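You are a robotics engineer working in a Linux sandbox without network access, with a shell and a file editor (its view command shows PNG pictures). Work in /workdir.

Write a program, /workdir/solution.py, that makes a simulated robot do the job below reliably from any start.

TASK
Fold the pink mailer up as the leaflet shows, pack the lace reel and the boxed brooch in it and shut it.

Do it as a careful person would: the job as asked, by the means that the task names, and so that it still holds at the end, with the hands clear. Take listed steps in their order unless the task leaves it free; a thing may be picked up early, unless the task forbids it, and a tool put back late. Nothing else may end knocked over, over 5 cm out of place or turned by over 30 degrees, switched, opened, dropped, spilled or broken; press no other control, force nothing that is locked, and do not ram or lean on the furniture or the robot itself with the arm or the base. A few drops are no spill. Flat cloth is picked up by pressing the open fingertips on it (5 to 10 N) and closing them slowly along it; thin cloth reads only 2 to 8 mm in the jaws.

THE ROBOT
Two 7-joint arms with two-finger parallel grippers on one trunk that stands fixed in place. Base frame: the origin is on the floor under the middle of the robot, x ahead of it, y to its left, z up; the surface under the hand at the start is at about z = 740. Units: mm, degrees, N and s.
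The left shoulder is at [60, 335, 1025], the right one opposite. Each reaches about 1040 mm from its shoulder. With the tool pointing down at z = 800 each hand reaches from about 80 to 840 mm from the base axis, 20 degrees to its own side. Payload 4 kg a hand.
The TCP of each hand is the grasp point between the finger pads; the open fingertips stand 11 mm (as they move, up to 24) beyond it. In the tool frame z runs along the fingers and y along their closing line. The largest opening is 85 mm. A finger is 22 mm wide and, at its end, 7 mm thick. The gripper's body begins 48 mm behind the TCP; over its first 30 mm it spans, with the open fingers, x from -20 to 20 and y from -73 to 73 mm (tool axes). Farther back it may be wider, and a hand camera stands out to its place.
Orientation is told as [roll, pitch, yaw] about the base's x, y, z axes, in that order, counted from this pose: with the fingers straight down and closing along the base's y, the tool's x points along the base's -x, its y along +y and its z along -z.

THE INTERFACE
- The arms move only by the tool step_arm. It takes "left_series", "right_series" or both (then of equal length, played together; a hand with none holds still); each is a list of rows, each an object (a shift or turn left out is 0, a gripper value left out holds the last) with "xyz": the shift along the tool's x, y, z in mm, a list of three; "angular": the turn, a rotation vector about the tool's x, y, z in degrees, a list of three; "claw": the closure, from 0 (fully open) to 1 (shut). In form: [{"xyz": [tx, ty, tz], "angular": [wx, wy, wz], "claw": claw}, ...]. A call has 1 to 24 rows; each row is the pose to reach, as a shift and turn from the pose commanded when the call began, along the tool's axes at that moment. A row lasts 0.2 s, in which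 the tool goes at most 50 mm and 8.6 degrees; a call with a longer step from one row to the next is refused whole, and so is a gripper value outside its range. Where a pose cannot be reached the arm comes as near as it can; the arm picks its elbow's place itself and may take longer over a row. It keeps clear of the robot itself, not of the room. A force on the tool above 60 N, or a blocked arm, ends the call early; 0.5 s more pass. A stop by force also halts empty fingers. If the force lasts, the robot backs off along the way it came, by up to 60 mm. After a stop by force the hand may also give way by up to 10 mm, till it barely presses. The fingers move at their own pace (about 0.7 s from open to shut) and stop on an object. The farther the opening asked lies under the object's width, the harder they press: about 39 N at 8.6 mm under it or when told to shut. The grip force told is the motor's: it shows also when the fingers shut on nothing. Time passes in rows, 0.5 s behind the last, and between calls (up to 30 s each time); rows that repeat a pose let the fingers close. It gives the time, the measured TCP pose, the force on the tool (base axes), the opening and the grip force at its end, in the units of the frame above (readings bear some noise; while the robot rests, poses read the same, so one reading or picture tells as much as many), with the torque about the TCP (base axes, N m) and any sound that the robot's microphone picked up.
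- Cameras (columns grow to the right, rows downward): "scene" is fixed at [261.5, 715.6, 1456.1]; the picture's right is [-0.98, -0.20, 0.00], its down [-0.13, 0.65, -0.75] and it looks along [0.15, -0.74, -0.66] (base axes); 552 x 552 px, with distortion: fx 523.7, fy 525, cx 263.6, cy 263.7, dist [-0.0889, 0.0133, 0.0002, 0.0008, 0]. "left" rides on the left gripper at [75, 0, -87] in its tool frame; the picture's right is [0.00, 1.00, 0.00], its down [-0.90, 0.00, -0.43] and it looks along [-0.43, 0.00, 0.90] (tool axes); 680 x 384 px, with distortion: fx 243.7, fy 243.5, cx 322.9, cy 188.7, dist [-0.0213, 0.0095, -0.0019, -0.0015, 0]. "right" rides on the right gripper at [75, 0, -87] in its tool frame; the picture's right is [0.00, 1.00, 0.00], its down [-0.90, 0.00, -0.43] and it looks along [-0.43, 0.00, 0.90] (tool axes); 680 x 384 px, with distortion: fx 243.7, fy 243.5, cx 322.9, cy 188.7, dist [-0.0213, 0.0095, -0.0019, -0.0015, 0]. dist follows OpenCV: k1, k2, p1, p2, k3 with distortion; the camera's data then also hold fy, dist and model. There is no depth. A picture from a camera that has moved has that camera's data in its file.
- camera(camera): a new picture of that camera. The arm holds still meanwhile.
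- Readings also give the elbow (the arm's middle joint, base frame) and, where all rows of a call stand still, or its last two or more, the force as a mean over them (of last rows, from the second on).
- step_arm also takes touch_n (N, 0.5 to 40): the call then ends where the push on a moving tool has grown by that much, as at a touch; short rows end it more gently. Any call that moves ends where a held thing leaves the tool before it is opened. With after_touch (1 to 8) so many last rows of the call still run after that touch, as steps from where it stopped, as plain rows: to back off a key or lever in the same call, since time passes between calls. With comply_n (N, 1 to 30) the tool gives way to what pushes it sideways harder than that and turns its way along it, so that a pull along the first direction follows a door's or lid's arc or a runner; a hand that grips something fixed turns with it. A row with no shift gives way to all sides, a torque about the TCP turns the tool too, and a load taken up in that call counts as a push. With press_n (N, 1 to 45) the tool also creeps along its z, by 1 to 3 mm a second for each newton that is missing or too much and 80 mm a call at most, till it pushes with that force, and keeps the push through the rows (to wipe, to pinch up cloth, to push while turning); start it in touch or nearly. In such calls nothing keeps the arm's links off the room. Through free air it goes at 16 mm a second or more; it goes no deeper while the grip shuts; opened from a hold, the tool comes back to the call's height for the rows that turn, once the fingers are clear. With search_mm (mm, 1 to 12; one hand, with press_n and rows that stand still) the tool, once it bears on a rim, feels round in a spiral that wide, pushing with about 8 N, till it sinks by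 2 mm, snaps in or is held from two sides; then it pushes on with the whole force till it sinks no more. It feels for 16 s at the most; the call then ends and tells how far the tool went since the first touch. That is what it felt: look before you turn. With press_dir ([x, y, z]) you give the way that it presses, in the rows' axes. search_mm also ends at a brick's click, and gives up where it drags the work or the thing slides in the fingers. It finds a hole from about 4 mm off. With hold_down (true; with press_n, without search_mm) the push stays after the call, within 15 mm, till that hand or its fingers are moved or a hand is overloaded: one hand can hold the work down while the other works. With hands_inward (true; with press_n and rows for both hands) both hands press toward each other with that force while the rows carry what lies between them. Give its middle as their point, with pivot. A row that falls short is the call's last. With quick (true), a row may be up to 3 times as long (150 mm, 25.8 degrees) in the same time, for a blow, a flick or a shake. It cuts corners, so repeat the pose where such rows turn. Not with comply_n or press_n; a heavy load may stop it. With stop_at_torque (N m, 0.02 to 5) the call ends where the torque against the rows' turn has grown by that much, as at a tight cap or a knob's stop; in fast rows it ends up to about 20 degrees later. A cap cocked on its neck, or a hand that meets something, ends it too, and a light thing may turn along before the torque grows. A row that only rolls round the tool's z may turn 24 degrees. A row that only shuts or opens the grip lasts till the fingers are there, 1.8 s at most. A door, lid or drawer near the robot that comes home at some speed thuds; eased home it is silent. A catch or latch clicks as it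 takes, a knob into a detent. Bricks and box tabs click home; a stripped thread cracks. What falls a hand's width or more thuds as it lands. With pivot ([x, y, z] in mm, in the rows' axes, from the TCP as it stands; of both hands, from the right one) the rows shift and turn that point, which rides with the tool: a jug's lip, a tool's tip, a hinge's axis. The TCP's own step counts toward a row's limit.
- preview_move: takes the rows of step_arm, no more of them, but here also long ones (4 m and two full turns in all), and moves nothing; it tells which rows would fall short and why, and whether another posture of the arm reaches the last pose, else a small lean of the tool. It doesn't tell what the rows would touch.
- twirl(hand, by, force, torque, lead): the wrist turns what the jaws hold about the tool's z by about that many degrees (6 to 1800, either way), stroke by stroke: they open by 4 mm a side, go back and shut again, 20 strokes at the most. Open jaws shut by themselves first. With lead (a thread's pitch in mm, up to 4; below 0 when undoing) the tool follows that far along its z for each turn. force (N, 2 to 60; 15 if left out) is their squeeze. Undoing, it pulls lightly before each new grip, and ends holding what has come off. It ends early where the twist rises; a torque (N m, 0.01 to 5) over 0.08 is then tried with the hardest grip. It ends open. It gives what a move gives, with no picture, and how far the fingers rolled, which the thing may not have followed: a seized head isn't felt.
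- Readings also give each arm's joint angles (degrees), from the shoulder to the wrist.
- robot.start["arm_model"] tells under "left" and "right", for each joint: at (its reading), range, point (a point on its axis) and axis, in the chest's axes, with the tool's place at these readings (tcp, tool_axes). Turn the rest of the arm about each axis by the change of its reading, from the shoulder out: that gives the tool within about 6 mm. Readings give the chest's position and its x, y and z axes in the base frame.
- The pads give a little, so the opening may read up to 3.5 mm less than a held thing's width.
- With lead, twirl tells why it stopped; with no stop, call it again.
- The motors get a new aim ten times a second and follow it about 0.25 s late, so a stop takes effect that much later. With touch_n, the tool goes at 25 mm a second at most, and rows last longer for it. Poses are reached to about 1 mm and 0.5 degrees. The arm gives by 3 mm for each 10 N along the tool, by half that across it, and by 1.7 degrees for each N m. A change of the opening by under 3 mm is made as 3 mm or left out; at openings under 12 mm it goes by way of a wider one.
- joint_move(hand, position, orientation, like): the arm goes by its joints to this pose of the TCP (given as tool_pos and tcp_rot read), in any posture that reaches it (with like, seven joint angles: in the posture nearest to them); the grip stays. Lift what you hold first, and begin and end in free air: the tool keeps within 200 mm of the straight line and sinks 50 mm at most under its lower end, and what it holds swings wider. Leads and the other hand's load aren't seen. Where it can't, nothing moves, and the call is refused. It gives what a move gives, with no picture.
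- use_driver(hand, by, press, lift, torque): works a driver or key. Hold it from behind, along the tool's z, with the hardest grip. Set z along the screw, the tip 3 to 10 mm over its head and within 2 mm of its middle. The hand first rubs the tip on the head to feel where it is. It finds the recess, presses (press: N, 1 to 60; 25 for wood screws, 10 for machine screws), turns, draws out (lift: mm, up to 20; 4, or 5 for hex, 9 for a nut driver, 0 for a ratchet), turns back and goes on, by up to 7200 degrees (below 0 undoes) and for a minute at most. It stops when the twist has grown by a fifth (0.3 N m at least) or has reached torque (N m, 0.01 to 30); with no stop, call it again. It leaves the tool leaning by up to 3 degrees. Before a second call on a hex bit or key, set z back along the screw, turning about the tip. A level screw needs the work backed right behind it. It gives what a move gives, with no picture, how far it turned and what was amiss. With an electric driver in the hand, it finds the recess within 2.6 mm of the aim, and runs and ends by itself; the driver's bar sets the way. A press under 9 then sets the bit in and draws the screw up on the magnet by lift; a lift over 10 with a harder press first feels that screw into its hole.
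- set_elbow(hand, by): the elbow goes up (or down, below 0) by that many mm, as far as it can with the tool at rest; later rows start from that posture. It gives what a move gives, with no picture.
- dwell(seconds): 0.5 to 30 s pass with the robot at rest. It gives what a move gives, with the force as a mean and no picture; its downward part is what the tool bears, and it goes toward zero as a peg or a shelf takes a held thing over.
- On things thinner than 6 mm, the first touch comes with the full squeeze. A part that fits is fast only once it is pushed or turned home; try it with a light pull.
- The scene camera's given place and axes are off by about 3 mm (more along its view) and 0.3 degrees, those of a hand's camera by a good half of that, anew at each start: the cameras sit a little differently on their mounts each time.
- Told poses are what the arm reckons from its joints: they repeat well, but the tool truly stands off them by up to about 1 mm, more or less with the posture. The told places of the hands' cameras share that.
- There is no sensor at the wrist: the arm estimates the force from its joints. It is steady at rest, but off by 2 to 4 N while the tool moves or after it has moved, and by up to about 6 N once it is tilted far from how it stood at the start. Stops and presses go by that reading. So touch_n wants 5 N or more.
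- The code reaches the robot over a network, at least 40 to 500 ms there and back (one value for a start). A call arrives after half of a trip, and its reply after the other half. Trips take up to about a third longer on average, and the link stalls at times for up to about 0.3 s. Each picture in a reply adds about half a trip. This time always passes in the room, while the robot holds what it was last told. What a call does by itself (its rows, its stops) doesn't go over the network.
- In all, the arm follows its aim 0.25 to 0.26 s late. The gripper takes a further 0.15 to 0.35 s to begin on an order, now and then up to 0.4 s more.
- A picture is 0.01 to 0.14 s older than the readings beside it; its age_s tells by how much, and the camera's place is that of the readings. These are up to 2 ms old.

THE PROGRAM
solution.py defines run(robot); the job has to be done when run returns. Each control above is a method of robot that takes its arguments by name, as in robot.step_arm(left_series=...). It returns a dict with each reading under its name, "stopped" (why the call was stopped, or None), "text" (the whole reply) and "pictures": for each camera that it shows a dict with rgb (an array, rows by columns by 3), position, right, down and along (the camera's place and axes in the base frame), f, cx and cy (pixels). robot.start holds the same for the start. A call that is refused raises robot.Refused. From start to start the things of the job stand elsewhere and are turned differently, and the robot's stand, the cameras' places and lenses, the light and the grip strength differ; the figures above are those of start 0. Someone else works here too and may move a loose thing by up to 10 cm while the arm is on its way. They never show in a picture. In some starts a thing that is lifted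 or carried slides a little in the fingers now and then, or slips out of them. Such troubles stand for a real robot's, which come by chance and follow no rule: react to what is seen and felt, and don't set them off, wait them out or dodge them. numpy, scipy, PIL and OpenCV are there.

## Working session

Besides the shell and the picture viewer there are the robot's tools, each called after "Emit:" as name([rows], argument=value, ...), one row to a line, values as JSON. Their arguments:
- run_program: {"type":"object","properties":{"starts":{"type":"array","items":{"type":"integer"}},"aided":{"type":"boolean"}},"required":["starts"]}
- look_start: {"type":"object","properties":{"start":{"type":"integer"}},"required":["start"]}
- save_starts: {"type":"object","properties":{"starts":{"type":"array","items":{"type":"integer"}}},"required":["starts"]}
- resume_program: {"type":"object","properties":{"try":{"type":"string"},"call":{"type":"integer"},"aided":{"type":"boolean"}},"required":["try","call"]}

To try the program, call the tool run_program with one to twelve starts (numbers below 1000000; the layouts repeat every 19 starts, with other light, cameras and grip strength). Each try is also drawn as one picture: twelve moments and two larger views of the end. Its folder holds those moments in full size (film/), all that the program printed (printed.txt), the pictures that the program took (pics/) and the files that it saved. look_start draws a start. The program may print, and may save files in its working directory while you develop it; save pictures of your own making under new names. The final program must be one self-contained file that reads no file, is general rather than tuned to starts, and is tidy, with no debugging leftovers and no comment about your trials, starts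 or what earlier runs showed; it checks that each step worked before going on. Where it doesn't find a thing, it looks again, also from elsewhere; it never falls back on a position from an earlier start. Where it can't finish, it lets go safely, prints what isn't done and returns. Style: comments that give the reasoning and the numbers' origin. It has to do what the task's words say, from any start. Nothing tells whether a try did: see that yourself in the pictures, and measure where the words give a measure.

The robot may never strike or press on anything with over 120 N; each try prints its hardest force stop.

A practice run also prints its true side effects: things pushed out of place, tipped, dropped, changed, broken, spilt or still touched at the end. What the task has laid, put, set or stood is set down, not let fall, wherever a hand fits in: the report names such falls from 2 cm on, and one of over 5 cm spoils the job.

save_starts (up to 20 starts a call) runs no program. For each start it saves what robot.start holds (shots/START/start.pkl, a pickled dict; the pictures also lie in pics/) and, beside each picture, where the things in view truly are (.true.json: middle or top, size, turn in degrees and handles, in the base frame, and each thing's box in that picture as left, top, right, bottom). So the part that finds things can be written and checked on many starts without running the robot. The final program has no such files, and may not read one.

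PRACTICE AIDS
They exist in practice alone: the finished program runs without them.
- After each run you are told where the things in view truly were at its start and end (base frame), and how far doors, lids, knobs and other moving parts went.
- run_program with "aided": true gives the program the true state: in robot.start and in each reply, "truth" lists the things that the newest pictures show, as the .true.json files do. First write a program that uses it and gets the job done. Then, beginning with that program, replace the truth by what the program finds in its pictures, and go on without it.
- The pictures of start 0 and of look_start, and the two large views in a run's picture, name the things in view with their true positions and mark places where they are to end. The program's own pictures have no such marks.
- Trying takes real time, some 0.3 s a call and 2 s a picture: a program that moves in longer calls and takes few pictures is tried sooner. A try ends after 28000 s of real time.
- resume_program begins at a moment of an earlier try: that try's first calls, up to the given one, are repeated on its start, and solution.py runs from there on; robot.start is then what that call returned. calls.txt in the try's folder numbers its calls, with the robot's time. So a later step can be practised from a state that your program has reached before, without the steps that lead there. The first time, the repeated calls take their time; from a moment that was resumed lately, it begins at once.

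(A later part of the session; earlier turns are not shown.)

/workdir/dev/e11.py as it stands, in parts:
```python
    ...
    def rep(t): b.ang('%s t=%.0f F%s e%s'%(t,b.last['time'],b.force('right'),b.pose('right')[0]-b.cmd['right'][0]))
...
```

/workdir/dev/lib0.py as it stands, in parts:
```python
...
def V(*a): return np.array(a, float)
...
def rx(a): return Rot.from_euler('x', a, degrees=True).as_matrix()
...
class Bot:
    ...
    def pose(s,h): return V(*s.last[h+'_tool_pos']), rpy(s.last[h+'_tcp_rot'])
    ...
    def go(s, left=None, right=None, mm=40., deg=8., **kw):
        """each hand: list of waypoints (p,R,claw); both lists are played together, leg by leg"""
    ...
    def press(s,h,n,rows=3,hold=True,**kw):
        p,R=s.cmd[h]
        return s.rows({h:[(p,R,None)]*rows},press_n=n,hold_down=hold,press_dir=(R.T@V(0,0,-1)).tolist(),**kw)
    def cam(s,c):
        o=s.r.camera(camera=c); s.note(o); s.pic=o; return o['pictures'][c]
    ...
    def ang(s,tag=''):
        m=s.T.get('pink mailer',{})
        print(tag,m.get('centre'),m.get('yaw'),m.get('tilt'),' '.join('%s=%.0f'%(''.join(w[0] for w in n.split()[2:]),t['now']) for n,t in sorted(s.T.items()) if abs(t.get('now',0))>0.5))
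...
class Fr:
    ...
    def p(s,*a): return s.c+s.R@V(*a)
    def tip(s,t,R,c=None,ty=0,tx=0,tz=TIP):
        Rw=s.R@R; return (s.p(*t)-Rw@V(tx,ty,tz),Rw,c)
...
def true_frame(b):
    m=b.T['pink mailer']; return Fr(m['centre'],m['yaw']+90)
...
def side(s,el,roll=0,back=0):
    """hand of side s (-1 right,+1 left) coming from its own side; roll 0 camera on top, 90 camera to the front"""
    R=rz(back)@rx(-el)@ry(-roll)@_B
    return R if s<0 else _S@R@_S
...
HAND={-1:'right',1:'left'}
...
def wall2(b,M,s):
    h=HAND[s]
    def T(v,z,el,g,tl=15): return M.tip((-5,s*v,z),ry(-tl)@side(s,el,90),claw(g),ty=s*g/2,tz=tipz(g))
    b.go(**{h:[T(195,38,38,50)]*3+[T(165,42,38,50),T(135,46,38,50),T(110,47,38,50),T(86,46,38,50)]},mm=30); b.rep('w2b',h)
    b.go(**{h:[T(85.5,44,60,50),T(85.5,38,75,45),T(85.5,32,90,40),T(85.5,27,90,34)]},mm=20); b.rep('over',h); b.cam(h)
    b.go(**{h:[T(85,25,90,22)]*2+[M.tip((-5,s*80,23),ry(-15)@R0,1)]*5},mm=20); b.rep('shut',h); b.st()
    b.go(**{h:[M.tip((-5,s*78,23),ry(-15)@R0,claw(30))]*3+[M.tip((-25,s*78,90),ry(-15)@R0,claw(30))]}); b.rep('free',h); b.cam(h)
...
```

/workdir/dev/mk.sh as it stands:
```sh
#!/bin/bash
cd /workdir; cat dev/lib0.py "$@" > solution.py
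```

```bash
cd /workdir; for r in 024 025; do echo == $r; cut -c1-200 runs/${r}_start0/log.txt | tail -16; done; cat dev/e15.py dev/e16.py; cat dev/e10.py
```

```text
== 024
 [457.0, -14.0, 741.0] -90.0 0 bw=74 fw=81 lbe=-5 lwt=-1 rbe=92
w t=119 F[-2.6  2.1  3.7] e[-0.1  0.5  0.1] [457.0, -14.0, 741.0] -90.0 0 bw=74 fw=94 lbe=-5 liw=1 lwt=-1 l=12 rbe=92 rfe=18
w t=120 F[-5.1 -2.8  3.9] e[-0.2 -1.5  1.3] [458.0, -14.0, 742.0] -90.0 0 bw=74 fw=97 lbe=-5 liw=1 llw=-6 low=1 lwt=-1 l=12 rbe=92 rfe=27 row=-1 rwt=1
w t=122 F[-6.3 -5.1  7.3] e[-0.8 -2.1  1.7] [458.0, -14.0, 743.0] -90.0 1 bw=74 fw=99 lbe=-5 liw=1 llw=-6 low=1 lwt=-1 l=12 rbe=92 rfe=32 row=-3 rwt=2
w t=123 F[-4.4 -4.7  6.9] e[-0.  -3.9  1.8] [459.0, -14.0, 742.0] -90.0 0 bw=74 fw=95 lbe=-5 liw=1 llw=-6 low=2 lwt=-1 l=12 rbe=92 rfe=42 row=-2 rwt=2
w t=125 F[-1.6 -2.4  3.8] e[ 1.8 -1.9  0.9] [459.0, -14.0, 741.0] -90.0 0 bw=74 fw=90 lbe=-5 liw=1 llw=-6 low=1 lwt=-1 l=12 rbe=92 rfe=84 rwt=1
w t=128 F[-0.8 -1.   4.4] e[ 1.1 -1.1  0.6] [459.0, -14.0, 741.0] -90.0 0 bw=74 fw=80 lbe=-5 liw=1 llw=-6 low=1 lwt=-1 l=12 rbe=92 rfe=124 rwt=1
== 025
in t=146 F[ 0.  13.6  3.1] e[1.1 4.2 2. ] [454.0, -17.0, 741.0] -93.0 0 bw=86 fw=90 lbe=138 liw=1 lwt=-1 l=20 rbe=92 rfe=92
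sq t=148 F[ 5.1 15.1  7.6] e[6.4 5.4 3.2] [454.0, -17.0, 741.0] -93.0 0 bw=90 fw=90 lbe=162 liw=1 lwt=-1 l=12 rbe=92 rfe=92
out t=151 F[ 0.7  3.6 -0.7] e[-0.2 -0.1 -0. ] [452.0, -15.0, 742.0] -91.0 0 bw=81 fw=90 lbe=87 liw=1 lwt=-1 l=12 rbe=92 rfe=92
in t=155 F[ 0.9  3.8 -1.7] e[ 0.6 -0.4  0.4] [451.0, -14.0, 742.0] -91.0 0 bw=81 fw=90 lbe=87 lfe=157 liw=1 lwt=-1 l=17 rbe=92 rfe=92
sq t=157 F[1.4 4.  0.2] e[ 0.4 -0.2  0.3] [451.0, -13.0, 742.0] -90.0 0 bw=81 fw=90 lbe=87 lfe=172 liw=1 lwt=-1 l=17 rbe=92 rfe=92
out t=159 F[-0.4  1.8 -1.3] e[0.7 0.2 0.3] [450.0, -12.0, 742.0] -90.0 0 bw=81 fw=90 lbe=87 lfe=93 liw=1 lwt=-1 l=17 rbe=92 rfe=92
pass1 t=166 F[-0.4  0.4  0.1] e[ 0.9 -0.7 -0.8] [450.0, -12.0, 742.0] -90.0 0 bw=81 fw=90 lbe=87 lfe=93 liw=1 lwt=1 l=17 rbe=92 rfe=92
lift2 t=168 F[ 0.1  0.6 -0.8] e[ 0.8 -0.4  0.4] [450.0, -14.0, 742.0] -90.0 0 bw=80 fw=90 lbe=87 lfe=93 liw=32 l=17 rbe=92 rfe=92
peak t=169 F[-0.1  1.9 -0.8] e[ 0.2 -0.8  0.2] [450.0, -14.0, 742.0] -90.0 0 bw=80 fw=90 lbe=87 lfe=93 liw=32 l=17 rbe=92 rfe=92
rest t=175 F[-0.3  2.7 -0.6] e[ 1.7  0.2 -0.9] [450.0, -14.0, 742.0] -90.0 0 bw=80 fw=90 lbe=87 lfe=93 liw=32 llw=-3 l=17 rbe=92 rfe=92
w2a t=177 F[ 0.7  6.2 -0.8] e[ 0.6  0.3 -0.2] [450.0, -14.0, 742.0] -90.0 0 bw=80 fw=90 lbe=87 lfe=93 liw=55 llw=-3 low=7 lwt=7 l=17 rbe=92 rfe=92
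w2b t=179 F[-0.9  4.   1.9] e[ 0.3 -1.3  0.7] [450.0, -14.0, 741.0] -90.0 0 bw=80 fw=90 lbe=87 lfe=93 liw=136 llw=-3 lwt=7 l=17 rbe=92 rfe=92
over t=182 F[0.3 0.  0.8] e[ 0.4 -0.2  0.1] [450.0, -13.0, 742.0] -90.0 0 bw=80 fw=90 lbe=87 lfe=93 liw=73 llw=-3 lwt=1 l=17 rbe=92 rfe=92
shut t=184 F[ 0.9 -0.2  3.1] e[ 0.9 -0.8  0.9] [450.0, -13.0, 742.0] -90.0 0 bw=80 fw=90 lbe=87 lfe=90 liw=73 llw=-3 lwt=1 l=17 rbe=92 rfe=92
 t=184.4 l p[439.7  67.2 782.1] e[ 0.9 -0.8  0.9] F[ 0.9 -0.2  3.1] g2.9/33 | r p[398.9 -64.9 797.6] e[ 0.6  0.3 -1.5] F[-1.  -3.6 19.9] g2.9/34
free t=186 F[ 0.  -0.2  0.4] e[ 0.3 -0.3  0.4] [450.0, -13.0, 742.0] -90.0 0 bw=80 fw=90 lbe=87 lfe=90 liw=73 llw=-3 lwt=1 l=17 rbe=92 rfe=92
def run(robot):
    b=Bot(robot); b.cam('scene'); M=true_frame(b); rep=b.rep; b.ang()
    s=-1;sx=-1;h='right'
    R=side(s,20,0,6)
    def P(u,v,g=44,z=35): return M.tip((sx*u,s*v,z),R,claw(g),ty=sx*s*g/2,tz=tipz(g))
    b.go(right=[P(86,150),P(84,110)])
    for w in [P(52,112),P(40,104),P(32,92),P(29,82),P(28,70),P(28,57)]:
        b.go(right=w); b.rep('w'); b.cam(h)
def run(robot):
    b=Bot(robot); b.cam('scene'); M=true_frame(b); rep=b.rep; b.ang()
    b.go(left=(b.cmd['left'][0]+V(0,25,85),None)); b.sync('left')
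    pinch_front(b,M,1); M=true_frame(b)
    ear(b,M,-1,-1)
    RP=side(1,60,0); b.go(left=[(None,None,claw(35))]*3+[M.tip((-55.5,66,90),RP,claw(35))]); b.sync('left')
    pinch_front(b,M,-1,[M.tip((-30,170,90),side(1,45,0),claw(44)),M.tip((60,170,45),side(1,28,0),claw(44))]); M=true_frame(b)
    ear(b,M,1,1); ear(b,M,1,-1); M=true_frame(b)
    wall1(b,M,1); b.cam('scene'); wall2(b,M,1)
def run(robot):
    b=Bot(robot); M=Fr((338,-17),-1); b.cam('scene')
    T=lambda x,z,lean=10: M.tip((x,35,z),ry(-lean)@rz(-90)@R0,1,ty=-7)
    b.cmd['right']=(T(280,3)[0]+V(0,0,-1),T(280,3)[1])
    def rep(t): b.ang('%s F%s e%s'%(t,b.force('right'),b.pose('right')[0]-b.cmd['right'][0]))
    X=lambda x,z,lean=8: M.tip((x,35,z),ry(-lean)@R0,1,tx=11)
    b.go(right=[X(285,20),X(280,3)]); rep('x')
    def arc(a,r): return X(51.6+r*np.cos(np.radians(a)),r*np.sin(np.radians(a))-1)
    b.go(right=[X(278,-1.5),X(272,-1.5),X(266.5,-1.5),X(266.5,-1.5),arc(2,214.5),arc(5,214),arc(10,214),arc(15,213.5),arc(20,213),arc(24,212.5)],mm=20); rep('p1')
    b.go(right=[arc(14,214),arc(6,217),X(278,8),X(278,0)],mm=25); rep('down')
    b.go(right=[X(266,0),arc(5,213),arc(12,212),arc(20,211),arc(27,209.5)],mm=20); rep('p2'); b.go(right=[arc(34,207.5),arc(40,205.5)],mm=20); rep('p2')
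    b.go(right=[arc(30,209),arc(20,212),arc(12,216),X(282,25),X(285,60)],mm=25); rep('down')
    R=side(-1,50,0,0)
    b.go(right=[ontop(M,262,-60,70,side(-1,80,50)),ontop(M,245,-95,25,R),ontop(M,245,-90,0,R)]); rep('side'); b.cam('right'); b.cam('scene')
    b.go(right=[ontop(M,245,-66,0,R),ontop(M,242,-60,12,side(-1,42)),ontop(M,238,-58,24,side(-1,30,0,5))],mm=15); rep('under')
    P=[(15,190,20,0,10),(20,170,15,10,20),(30,125,10,25,28),(40,90,10,35,30),(50,65,12,45,30),(65,52,15,60,28),(80,48,15,75,22),(100,48,18,90,12)]
    W=[onwall(M,th,r,-55,side(-1,el,ro,bk)) for th,r,el,ro,bk in P]
    b.go(right=W[:2]); rep('20')
    b.go(right=W[2:4]); rep('40')
    b.go(right=W[4:6]); rep('65')
    b.go(right=W[6:]); rep('100'); b.cam('scene')
    b.go(right=W[4]); rep('50')
```

```bash
cd /workdir; for r in 016 018 022 023; do echo == $r; cut -c1-200 runs/${r}_start0/log.txt | tail -16; done; cat dev/e13.py dev/e14.py
```

```text
== 016
10 F[ 6.2 -0.6  0.1] e[ 4.1 -1.9  0.3] [338.0, -17.0, 741.0] -91.0 0 bw=5 l=6 tf=3
15 F[ 5.5 -0.1  1. ] e[ 3.9 -2.   0.5] [338.0, -17.0, 741.0] -91.0 0 bw=7 l=10 tf=5
20 F[ 6.2 -0.9  2.3] e[ 4.1 -2.  -0. ] [338.0, -17.0, 741.0] -91.0 0 bw=9 l=13 tf=6
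25 F[ 6.  -0.8  2.5] e[ 3.8 -2.1  0.5] [338.0, -17.0, 741.0] -91.0 0 bw=11 l=16 tf=8
30 F[ 3.7 -1.5  4.1] e[ 3.3 -2.1  0.5] [338.0, -17.0, 741.0] -91.0 0 bw=9 l=25 tf=9
35 F[-0.6  0.2  3. ] e[ 0.2 -0.6 -1.2] [338.0, -17.0, 741.0] -91.0 0 l=7
40 F[ 0.2 -0.8  2.9] e[ 0.9 -0.9 -1. ] [338.0, -17.0, 741.0] -91.0 0 l=7
45 F[-1.6 -1.1  2.4] e[ 1.  -0.9 -0.9] [338.0, -17.0, 741.0] -91.0 0 l=7
x F[0.  0.2 0.9] e[ 1.  -0.9 -0.2] [338.0, -17.0, 741.0] -91.0 0 l=7
x15 F[5.4 2.  0.6] e[ 3.5 -1.8  1.5] [337.0, -17.0, 741.0] -91.0 0 l=20 tf=2
25 F[ 3.7 -0.2  1.1] e[ 2.8 -1.7  1. ] [337.0, -17.0, 741.0] -91.0 0 bw=5 l=26 tf=4
35 F[3.  0.5 3. ] e[ 2.6 -1.5  0.5] [337.0, -17.0, 741.0] -91.0 0 bw=8 l=35 tf=6
45 F[ 3.2 -0.9  2.3] e[ 1.  -0.3 -0.9] [337.0, -17.0, 741.0] -91.0 0 bw=10 l=46 tf=6
55 F[1.5 1.7 1.8] e[ 0.2 -0.5 -1. ] [337.0, -17.0, 741.0] -91.0 0 bw=13 l=55 tf=6
65 F[ 1.9  0.8 -0.2] e[ 1.   0.1 -0.4] [337.0, -17.0, 741.0] -91.0 0 bw=14 l=66 tf=6
down F[-1.9  0.9  0.6] e[-0.3 -0.5 -1.1] [337.0, -17.0, 741.0] -91.0 0 l=30 tf=1
== 018
x F[-0.2 -0.8  1. ] e[ 0.6 -0.5 -0.6] [338.0, -17.0, 741.0] -91.0 0 
p1 F[ 6.  -1.   1.8] e[ 4.9 -2.6  0.8] [338.0, -17.0, 741.0] -91.0 0 bw=9 l=17 tf=8
down F[0.1 0.7 3.9] e[ 0.2 -1.1 -0.2] [338.0, -17.0, 741.0] -91.0 0 l=3 tf=1
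p2 F[ 4.7 -2.2  1.7] e[ 3.2 -2.2 -0.7] [337.0, -17.0, 741.0] -91.0 0 bw=11 l=22 tf=7
p2 F[ 2.1 -0.5  0.7] e[ 0.9 -0.8 -1.3] [337.0, -17.0, 741.0] -91.0 0 bw=13 l=37 tf=7
down F[0.3 0.3 0. ] e[ 0.5 -0.9 -1. ] [337.0, -17.0, 741.0] -91.0 0 l=14 tf=1
side F[-1.2  2.4  5.4] e[-0.2 -0.4 -0.4] [337.0, -17.0, 741.0] -91.0 0 l=14 tf=1
under F[-1.5  1.8  2.6] e[ 0.3 -0.5 -0.5] [337.0, -17.0, 741.0] -91.0 0 bw=3 l=18 tf=1
20 F[0.9 3.1 3. ] e[-0.  -0.7 -1.1] [337.0, -17.0, 741.0] -91.0 0 bw=6 l=22 tf=1
40 F[3.  4.6 3.1] e[ 2.3 -0.4 -0.3] [334.0, -18.0, 741.0] -93.0 0 bw=14 l=57 tf=1
65 F[2.2 4.8 3.6] e[ 1.2 -0.2  0.2] [334.0, -18.0, 741.0] -93.0 0 bw=7 l=127 tf=1
100 F[7.7 2.5 7. ] e[ 5.8 -1.8  1.8] [331.0, -18.0, 741.0] -95.0 0 bw=6 llw=-3 l=136 rlw=4 row=1 tf=-1
50 F[-0.4  3.4  5. ] e[ 0.5 -0.9 -0.3] [331.0, -18.0, 741.0] -95.0 0 llw=-1 l=104 rlw=1 row=1 tf=-1
== 022
out t=125 F[-1.2  4.6  3.5] e[ 1.   0.4 -1.2] [459.0, -14.0, 741.0] -90.0 0 bw=75 fw=77 lbe=-5 liw=1 llw=-6 low=1 lwt=-1 l=13 rbe=89 rfe=91 rwt=1 tf=1
hold t=135.6 l p[517.3 177.9 794.9] e[ 0.3 -0.9 -0.2] F[-0.8  3.2 -1.1] g40.0/0 | r p[403.7 -67.2 797.8] e[0. 0. 0.] F[-3.1 -2.4 19.2] g2.9/34
hold t=136 F[-3.1 -2.4 19.2] e[0. 0. 0.] [455.0, -11.0, 742.0] -90.0 0 bw=74 fw=90 lbe=-5 liw=1 llw=-6 lwt=-1 l=13 rbe=89 rfe=91 rwt=1 tf=1
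pre t=138 F[ 1.2  3.8 -1.3] e[-0.  -0.4 -0. ] [455.0, -11.0, 742.0] -90.0 0 bw=74 fw=90 lbe=-3 liw=1 llw=-6 lwt=-1 l=13 rbe=89 rfe=91 rwt=1 tf=1
90 t=140 F[ 0.4  6.6 -1.6] e[0.1 0.3 0.1] [455.0, -11.0, 743.0] -90.0 1 bw=92 fw=92 lbe=110 liw=1 llw=-6 lwt=-1 l=13 rbe=89 rfe=91 row=1 rwt=1 tf=1
in t=142 F[-0.8  3.3 -0.4] e[ 0.1 -0.5 -0.2] [455.0, -11.0, 741.0] -90.0 0 bw=82 fw=90 lbe=144 liw=1 llw=-6 lwt=-1 l=13 rbe=89 rfe=91 row=1 rwt=1 tf=1
sq t=145 F[2.4 6.2 0. ] e[ 1.6  0.6 -0. ] [455.0, -11.0, 742.0] -90.0 0 bw=87 fw=90 lbe=170 liw=1 llw=-6 lwt=-1 l=13 rbe=89 rfe=91 row=1 rwt=1 tf=1
 t=144.6 l p[504.6  52.8 782.9] e[ 1.6  0.6 -0. ] F[2.4 6.2 0. ] g18.5/2 | r p[404.3 -66.7 797.6] e[ 0.6  0.5 -0.2] F[-1.6 -2.6 20.6] g2.9/34
out t=148 F[-0.5  2.8  0.2] e[ 1.1 -0.9 -0.6] [460.0, -4.0, 742.0] -90.0 0 bw=79 fw=88 lbe=71 liw=1 llw=-5 lwt=-1 l=13 rbe=89 rfe=90 rwt=1 tf=1
pre t=151 F[-0.1  4.1 -1.8] e[ 0.2 -0.5  0.3] [460.0, -5.0, 742.0] -90.0 0 bw=79 fw=89 lbe=71 liw=1 llw=-5 lwt=-1 l=15 rbe=89 rfe=90 rwt=1 tf=1
90 t=152 F[-0.2  5.9 -1.3] e[0.8 0.5 0.5] [460.0, -7.0, 742.0] -90.0 0 bw=79 fw=89 lbe=71 lfe=119 liw=1 llw=-5 lwt=-1 l=15 rbe=89 rfe=90 rwt=1 tf=1
in t=154 F[ 0.8  3.8 -0.8] e[ 0.2 -1.5  0.4] [459.0, -7.0, 742.0] -90.0 0 bw=78 fw=89 lbe=74 lfe=152 liw=1 llw=-5 lwt=-1 l=15 rbe=89 rfe=90 rwt=1 tf=1
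sq t=156 F[ 1.8  3.4 -1.4] e[ 0.5 -0.9  0.2] [459.0, -7.0, 742.0] -90.0 0 bw=77 fw=89 lbe=74 lfe=171 liw=1 llw=-5 lwt=-1 l=15 rbe=89 rfe=90 rwt=1 tf=1
 t=156.0 l p[410.6  50.8 783.2] e[ 0.5 -0.9  0.2] F[ 1.8  3.4 -1.4] g14.8/0 | r p[406.8 -64.5 795.4] e[ 3.1  2.7 -2.4] F[ 2.   3.7 20.4] g3.1/34
out t=159 F[ 1.4  2.6 -1.1] e[ 0.6 -0.5  0.9] [458.0, -6.0, 742.0] -90.0 0 bw=70 fw=89 lbe=71 lfe=93 liw=1 llw=-5 lwt=-1 l=15 rbe=89 rfe=90 rwt=1 tf=1
 [458.0, -6.0, 742.0] -90.0 0 bw=70 fw=89 lbe=71 lfe=93 liw=1 llw=-5 lwt=-1 l=15 rbe=89 rfe=90 rwt=1 tf=1
== 023
  stopped: stopped in row 5 (left hand): the held thing left the tool; the commanded pose is now the 
sq t=140 F[ 1.5  3.9 -0.6] e[0.  0.6 0.4] [456.0, -10.0, 741.0] -89.0 0 bw=92 fw=90 lbe=171 liw=1 llw=-6 lwt=-1 l=15 rbe=92 rfe=66 row=1 rwt=1
out t=142 F[ 1.4  2.7 -0.5] e[-0.4  0.2 -0.6] [456.0, -10.0, 742.0] -89.0 0 bw=78 fw=90 lbe=95 liw=1 llw=-6 lwt=-1 l=15 rbe=92 rfe=66 row=1 rwt=1
in t=146 F[ 1.3  4.3 -0.9] e[0.6 0.  0. ] [457.0, -10.0, 742.0] -89.0 0 bw=78 fw=90 lbe=95 lfe=154 liw=1 llw=-6 lwt=-1 l=14 rbe=92 rfe=66 row=1 rwt=1
sq t=149 F[0.1 2.1 0.3] e[ 0.  -0.  -0.6] [456.0, -10.0, 742.0] -89.0 0 bw=78 fw=90 lbe=95 lfe=170 liw=1 llw=-6 lwt=-1 l=14 rbe=92 rfe=66 row=1 rwt=1
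out t=151 F[ 0.7  3.8 -0.3] e[ 0.4  0.7 -0.6] [456.0, -9.0, 742.0] -89.0 0 bw=78 fw=90 lbe=95 lfe=93 liw=1 llw=-6 lwt=-1 l=14 rbe=92 rfe=66 row=1 rwt=1
lift t=157 F[-0.1  5.2  0. ] e[-0.2  2.9 -0.4] [456.0, -9.0, 742.0] -89.0 0 bw=78 fw=90 lbe=95 lfe=93 liw=11 llw=-6 low=4 lwt=11 l=14 rbe=92 rfe=66 row=1 rwt=1
lift2 t=158 F[-0.2  1.5  0.6] e[-0.1  0.2 -0.2] [457.0, -9.0, 742.0] -89.0 0 bw=78 fw=90 lbe=95 lfe=93 liw=2 llw=-6 lwt=14 l=14 rbe=92 rfe=66 row=1 rwt=1
peak t=160 F[-0.2  1.1  0.8] e[0.4 0.4 0.5] [457.0, -9.0, 742.0] -89.0 0 bw=78 fw=90 lbe=95 lfe=93 liw=2 llw=-6 lwt=14 l=14 rbe=92 rfe=66 row=1 rwt=1
rest t=165 F[-0.2  2.6 -0.7] e[ 0.4  0.4 -0.4] [457.0, -9.0, 742.0] -89.0 0 bw=78 fw=90 lbe=95 lfe=93 liw=2 llw=-6 lwt=14 l=14 rbe=92 rfe=66 row=1 rwt=1
w2a t=167 F[-0.4  2.9 -0.3] e[ 0.1 -0.2  0.2] [457.0, -9.0, 742.0] -89.0 0 bw=78 fw=90 lbe=95 lfe=93 liw=2 llw=-6 lwt=14 l=14 rbe=92 rfe=66 row=1 rwt=1
w2b t=169 F[-0.3  4.   0.4] e[ 0.6 -0.6  0. ] [457.0, -9.0, 742.0] -89.0 0 bw=78 fw=90 lbe=95 lfe=93 liw=2 llw=-6 lwt=14 l=14 rbe=92 rfe=66 row=1 rwt=1
over t=172 F[-0.6  0.6  0.9] e[ 0.6 -0.3  0.1] [457.0, -9.0, 742.0] -89.0 0 bw=78 fw=90 lbe=95 lfe=93 liw=2 llw=-6 lwt=14 l=14 rbe=92 rfe=66 row=1 rwt=1
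shut t=174 F[0.  1.6 4.5] e[0.5 0.3 0.3] [457.0, -9.0, 742.0] -89.0 0 bw=78 fw=90 lbe=95 lfe=90 liw=2 llw=-6 lwt=14 l=14 rbe=92 rfe=66 row=1 rwt=1
 t=174.4 l p[443.9  71.1 781.5] e[0.5 0.3 0.3] F[0.  1.6 4.5] g2.9/33 | r p[406.3 -64.2 797.6] e[ 0.6  1.2 -1.5] F[-0.6 -0.4 19.4] g2.9/35
free t=176 F[-0.1  0.9  1. ] e[ 0.4 -0.1 -0.4] [457.0, -9.0, 742.0] -89.0 0 bw=78 fw=90 lbe=95 lfe=90 liw=2 llw=-6 lwt=14 l=14 rbe=92 rfe=66 row=1 rwt=1
def run(robot):
    b=Bot(robot); M=Fr((338.7,-16.7),-0.4); b.cam('scene'); rep=b.rep
    b.go(left=(b.cmd['left'][0]+V(0,25,35),None),right=M.tip((-85,0,80),R0,0)); b.sync('left')
    b.go(left=M.tip((20,180,70),side(1,55,90),1),right=M.tip((-85,0,12),R0,0,tz=11))
    b.go(left=M.tip((130,180,70),side(1,55,90),1),right=[M.tip((46,0,12),R0,0,tz=11),M.tip((46,0,12),R0,0,tz=11),M.tip((25,0,20),R0,0,tz=11),M.tip((25,0,90),R0,0,tz=11)],mm=20); b.cam('scene'); b.cam('right'); b.ang()
    M=true_frame(b); R3=side(1,55,90)
    b.go(left=[ontop(M,0,100,60,R3),ontop(M,0,50,25,R3),ontop(M,0,50,5,R3)],right=[M.tip((-60,-170,120),side(-1,60,60),claw(40)),M.tip((60,-190,70),side(-1,30,10),claw(40))]); b.press('left',30)
    ear(b,M,-1,1)
    ear(b,M,-1,-1); b.cam('right'); b.cam('scene')
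    b.go(left=(b.cmd['left'][0]+V(0,25,35),None)); b.sync('left')
    RP=side(-1,60,0); P=lambda z,g,y=-42: M.tip((-54,y,z),RP,claw(g))
    b.go(left=[M.tip((10,170,70),side(1,45,60),claw(40)),M.tip((60,170,45),side(1,25,10),claw(40))],right=[M.tip((-50,-130,100),side(-1,40),claw(35)),P(80,35,-66),P(38,35)])
    b.go(right=[P(38,0)]*4); b.press('right',20); b.st('hold'); rep('hold'); b.cam('scene')
    ear(b,M,1,1); ear(b,M,1,-1); b.cam('left'); b.cam('scene'); b.ang()
def run(robot):
    b=Bot(robot); b.cam('scene'); M=true_frame(b); rep=b.rep; b.ang()
    ear(b,M,-1,1)
    ear(b,M,-1,-1)
    b.go(left=(b.cmd['left'][0]+V(0,25,35),None)); b.sync('left'); M=true_frame(b)
    pinch_front(b,M,-1,[M.tip((10,170,70),side(1,45,60),claw(44)),M.tip((60,170,45),side(1,25,10),claw(44))]); M=true_frame(b)
    ear(b,M,1,1); ear(b,M,1,-1); M=true_frame(b)
    wall1(b,M,1); b.cam('scene'); wall2(b,M,1)
```

```bash
cd /workdir
cat >> dev/lib0.py <<'E'
def wall0(b,M,s,pre=[],roll=9):
    h=HAND[s]; o=HAND[-s]; p,R=b.pose(o); c=M.p(0,-s*83,0); Q=M.R@rx(s*roll)@M.R.T
    X=lambda v,z,el=26: M.tip((-22,s*v,z),side(s,el,0),1)
    b.cmd[o]=(p,R)
    b.go(**{h:pre+[X(240,16)],o:[(p,R)]*len(pre)+[(c+Q@(p+V(0,0,1)-c),Q@R)]},deg=3); b.rep('rolled',h)
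    b.go(**{h:[X(190,14)]}); b.rep('under',h); b.cam(h)
    b.go(**{o:(p,R)},deg=3); b.press(o,20); b.rep('down',h)
    def A(a,r,el,ph):
        u=V(np.cos(np.radians(a)),np.sin(np.radians(a))); n=V(np.sin(np.radians(ph)),-np.cos(np.radians(ph)))
        d=11*abs(np.cos(np.radians(ph-el)))+1.4; q=V(83.2,1.4)+r*u+d*n
        return X(q[0],q[1],el)
    b.go(**{h:[A(25,101,26,40)]},mm=20); b.rep('25',h)
    b.go(**{h:[A(40,99,26,60),A(55,97,30,80)]},mm=20); b.rep('55',h)
    b.go(**{h:[A(70,95,35,95),A(85,93,40,110)]},mm=20); b.rep('85',h)
    b.go(**{h:[A(100,91,45,130),A(112,88,50,150)]},mm=20); b.rep('112',h)
    b.go(**{h:[A(120,80,60,170),A(125,70,65,190)]},mm=20); b.rep('125',h); b.cam(h)
    b.go(**{h:[X(55,85,60),X(90,95,50),X(140,85,42),X(180,65,38)]}); b.rep('rest',h)
E
cat > dev/e24.py <<'E'
def run(robot):
    b=Bot(robot); b.cam('scene'); M=true_frame(b); b.ang()
    wall0(b,M,1,[M.tip((60,220,70),side(1,26,0),1)]); M=true_frame(b); wall2(b,M,1)
E
dev/mk.sh dev/e24.py; cat dev/e20.py dev/e21.py | head -30
```

```text
def run(robot):
    b=Bot(robot); b.cam('scene'); M=true_frame(b); b.ang()
    wall1b(b,M,1); wall2(b,M,1)
def run(robot):
    b=Bot(robot); b.cam('scene'); M=true_frame(b); b.ang()
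    nudge(b,M,1); wall1(b,M,1,[M.tip((30,200,70),side(1,60,0),1)]); wall1b(b,M,1); wall2(b,M,1)
```

Emit:
resume_program(try="runs/030_start0", call=73, aided=true)

```text
start 0: the program ran to its end; ended at 186 s after 19 calls; force stops 0; side effects: mailer front is still touched; picture: runs/034_start0/film.png
truly, at the start (base frame, mm): pink mailer middle [376.0, -24.0, 741.0], turned -91.0 degrees; lace reel middle [366.0, 316.0, 749.0], turned -76.0 degrees; pink mailer inside top [380.0, -24.0, 743.0], turned -91.0 degrees; boxed brooch middle [427.0, -339.0, 749.0], turned 124.0 degrees; pink mailer right back ear middle [455.0, -128.0, 741.0], turned to 0.0 degrees (shut 90.0, open 0.0); pink mailer right inner wall middle [373.0, -208.0, 741.0], turned to -0.0 degrees (shut 90.0, open 0.0); pink mailer right lid wing middle [538.0, -122.0, 741.0], turned to 0.0 degrees (shut 90.0, open 0.0); pink mailer right wall top middle [373.0, -174.0, 741.0], turned to -0.0 degrees (shut 90.0, open 0.0); pink mailer left inner wall middle [379.0, 160.0, 741.0], turned to -0.0 degrees (shut 90.0, open 0.0); pink mailer left wall top middle [378.0, 126.0, 741.0], turned to -0.0 degrees (shut 90.0, open 0.0); pink mailer left back ear middle [459.0, 77.0, 741.0], turned to 0.0 degrees (shut 90.0, open 0.0); pink mailer left outer wall middle [378.0, 91.0, 741.0], turned to -0.0 degrees (shut 90.0, open 0.0); pink mailer right outer wall middle [374.0, -139.0, 741.0], turned to -0.0 degrees (shut 90.0, open 0.0); pink mailer left lid wing middle [542.0, 68.0, 741.0], turned to 0.0 degrees (shut 90.0, open 0.0); pink mailer left front ear middle [296.0, 80.0, 741.0], turned to -0.0 degrees (shut 90.0, open 0.0); pink mailer back wall middle [459.0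, -26.0, 741.0], turned to -0.0 degrees (shut 90.0, open 0.0)
truly, at the end (base frame, mm): pink mailer middle [457.0, -11.0, 742.0], turned -90.0 degrees; lace reel middle [366.0, 316.0, 749.0], turned -76.0 degrees; pink mailer inside top [461.0, -11.0, 743.0], turned -90.0 degrees; pink mailer right front ear middle [429.0, -91.0, 772.0], turned to 87.9 degrees (shut 90.0, open 0.0); pink mailer left inner wall middle [457.0, 87.0, 813.0], turned to 64.8 degrees (shut 90.0, open 0.0); pink mailer front wall middle [406.0, -11.0, 773.0], turned to 89.7 degrees (shut 90.0, open 0.0); pink mailer left wall top middle [456.0, 113.0, 794.0], turned to 32.9 degrees (shut 90.0, open 0.0); pink mailer left front ear middle [428.0, 70.0, 772.0], turned to 89.0 degrees (shut 90.0, open 0.0); pink mailer right back ear middle [493.0, -94.0, 775.0], turned to 81.1 degrees (shut 90.0, open 0.0); pink mailer left outer wall middle [457.0, 93.0, 766.0], turned to 50.9 degrees (shut 90.0, open 0.0); pink mailer left lid wing middle [520.0, 85.0, 853.0], turned to -5.3 degrees (shut 90.0, open 0.0); pink mailer right outer wall middle [458.0, -126.0, 742.0], turned to 0.7 degrees (shut 90.0, open 0.0); pink mailer left back ear middle [492.0, 73.0, 775.0], turned to 81.4 degrees (shut 90.0, open 0.0); pink mailer lid middle [518.0, -10.0, 853.0], turned to 14.9 degrees (shut 90.0, open 0.0); pink mailer right wall top middle [458.0, -160.0, 742.0], turned to 0.1 degrees (shut 90.0, open 0.0); pink mailer back wall middle [515.0, -10.0, 773.0], turned to 78.6 degrees (shut 90.0, open 0.0)
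truly, parts that move: pink mailer right back ear turns from 90 (shut) to 0 (open) degrees: 0 at the start, 0 to 81.1 on the way, 81.1 at the end; pink mailer right inner wall turns from 90 (shut) to 0 (open) degrees: -0 at the start, -0 to -0 on the way, -0 at the end; pink mailer right lid wing turns from 90 (shut) to 0 (open) degrees: 0 at the start, 0 to 0 on the way, 0 at the end; pink mailer right wall top turns from 90 (shut) to 0 (open) degrees: -0 at the start, -0 to 0.1 on the way, 0.1 at the end; pink mailer left inner wall turns from 90 (shut) to 0 (open) degrees: -0 at the start, -0 to 119.5 on the way, 64.8 at the end; pink mailer left wall top turns from 90 (shut) to 0 (open) degrees: -0 at the start, -0.9 to 61.6 on the way, 32.9 at the end; pink mailer left back ear turns from 90 (shut) to 0 (open) degrees: 0 at the start, 0 to 90.4 on the way, 81.4 at the end; pink mailer left outer wall turns from 90 (shut) to 0 (open) degrees: -0 at the start, -0 to 90.4 on the way, 50.9 at the end
```

```bash
cd /workdir; dev/L
```

```text
/workdir/runs/034_start0
 [456.0, -11.0, 742.0] -90.0 0 bw=81 fw=90 lbe=81 liw=1 llw=-5 lwt=-1 rbe=81 rfe=88 row=1
rolled t=158 F[ 0.9  3.4 -1.1] e[0.4 1.4 0.9] [457.0, -12.0, 752.0] -90.0 8 bw=80 fw=90 lbe=81 lfe=89 liw=1 llw=-5 lwt=-1 l=15 rbe=81 rfe=88 row=8
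under t=159 F[ 1.4  3.1 -0.1] e[-0.2  1.2  0.3] [456.0, -12.0, 752.0] -90.0 7 bw=80 fw=90 lbe=81 lfe=89 liw=1 llw=-5 lwt=-1 l=15 rbe=81 rfe=88 row=8
down t=162 F[1.  2.6 1. ] e[-0.2  1.4  0.5] [457.0, -11.0, 742.0] -90.0 0 bw=80 fw=90 lbe=81 lfe=89 liw=5 llw=-5 low=10 lwt=6 l=15 rbe=81 rfe=88 row=1
25 t=164 F[ 0.4  3.  -2.6] e[0.2 0.8 0.7] [457.0, -11.0, 742.0] -90.0 0 bw=80 fw=90 lbe=81 lfe=89 liw=6 llw=-5 low=21 lwt=7 l=15 rbe=81 rfe=88 row=1
55 t=165 F[ 0.7  3.9 -1.8] e[-0.1  1.1  0.7] [457.0, -11.0, 742.0] -90.0 0 bw=80 fw=90 lbe=81 lfe=89 liw=6 llw=-5 low=52 lwt=6 l=15 rbe=81 rfe=88 row=1
85 t=167 F[ 0.2  4.1 -0.6] e[0.5 0.7 0.4] [457.0, -11.0, 741.0] -90.0 0 bw=79 fw=90 lbe=88 lfe=89 liw=5 llw=-5 low=84 lwt=6 l=15 rbe=81 rfe=88 row=1
112 t=168 F[0.1 5.6 2.5] e[0.  1.2 1.6] [457.0, -11.0, 742.0] -90.0 0 bw=79 fw=90 lbe=90 lfe=91 liw=11 llw=-5 low=90 lwt=48 l=15 rbe=81 rfe=88 row=1
125 t=170 F[1.3 1.3 2.1] e[0.  0.3 1.6] [457.0, -11.0, 741.0] -90.0 0 bw=79 fw=90 lbe=90 lfe=90 liw=42 llw=-5 low=90 lwt=61 l=15 rbe=81 rfe=88 row=1
rest t=173 F[-0.8  2.2 -0.4] e[0.  0.9 1.1] [457.0, -11.0, 742.0] -90.0 0 bw=79 fw=90 lbe=81 lfe=89 liw=19 llw=-5 low=48 lwt=31 l=15 rbe=81 rfe=88 row=1
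w2b t=178 F[0.7 3.6 1.6] e[0.4 0.7 0.8] [457.0, -11.0, 742.0] -90.0 0 bw=78 fw=90 lbe=90 lfe=90 liw=24 llw=-5 low=90 lwt=42 l=15 rbe=81 rfe=88 row=1
over t=180 F[-0.1  0.2  2.3] e[0.3 0.3 2. ] [457.0, -11.0, 741.0] -90.0 0 bw=79 fw=90 lbe=89 lfe=89 liw=90 llw=-5 low=89 lwt=60 l=15 rbe=81 rfe=88 row=1
shut t=183 F[ 1.3 -2.1  2.7] e[0.1 0.3 1. ] [457.0, -11.0, 742.0] -90.0 0 bw=79 fw=90 lbe=90 lfe=90 liw=120 llw=-5 low=90 lwt=60 l=15 rbe=81 rfe=88 row=1
 t=183.1 l p[445.9  69.3 787.2] e[0.1 0.3 1. ] F[ 1.3 -2.1  2.7] g9.1/39 | r p[406.4 -64.5 797. ] e[ 0.6  0.7 -0.6] F[-1.5  0.7 18.9] g2.9/34
free t=185 F[-1.5 -0.1  0.3] e[-0.2  2.  -0.5] [457.0, -11.0, 742.0] -90.0 0 bw=79 fw=90 lbe=82 lfe=89 liw=65 llw=-5 low=51 lwt=33 l=15 rbe=81 rfe=88 row=1
```

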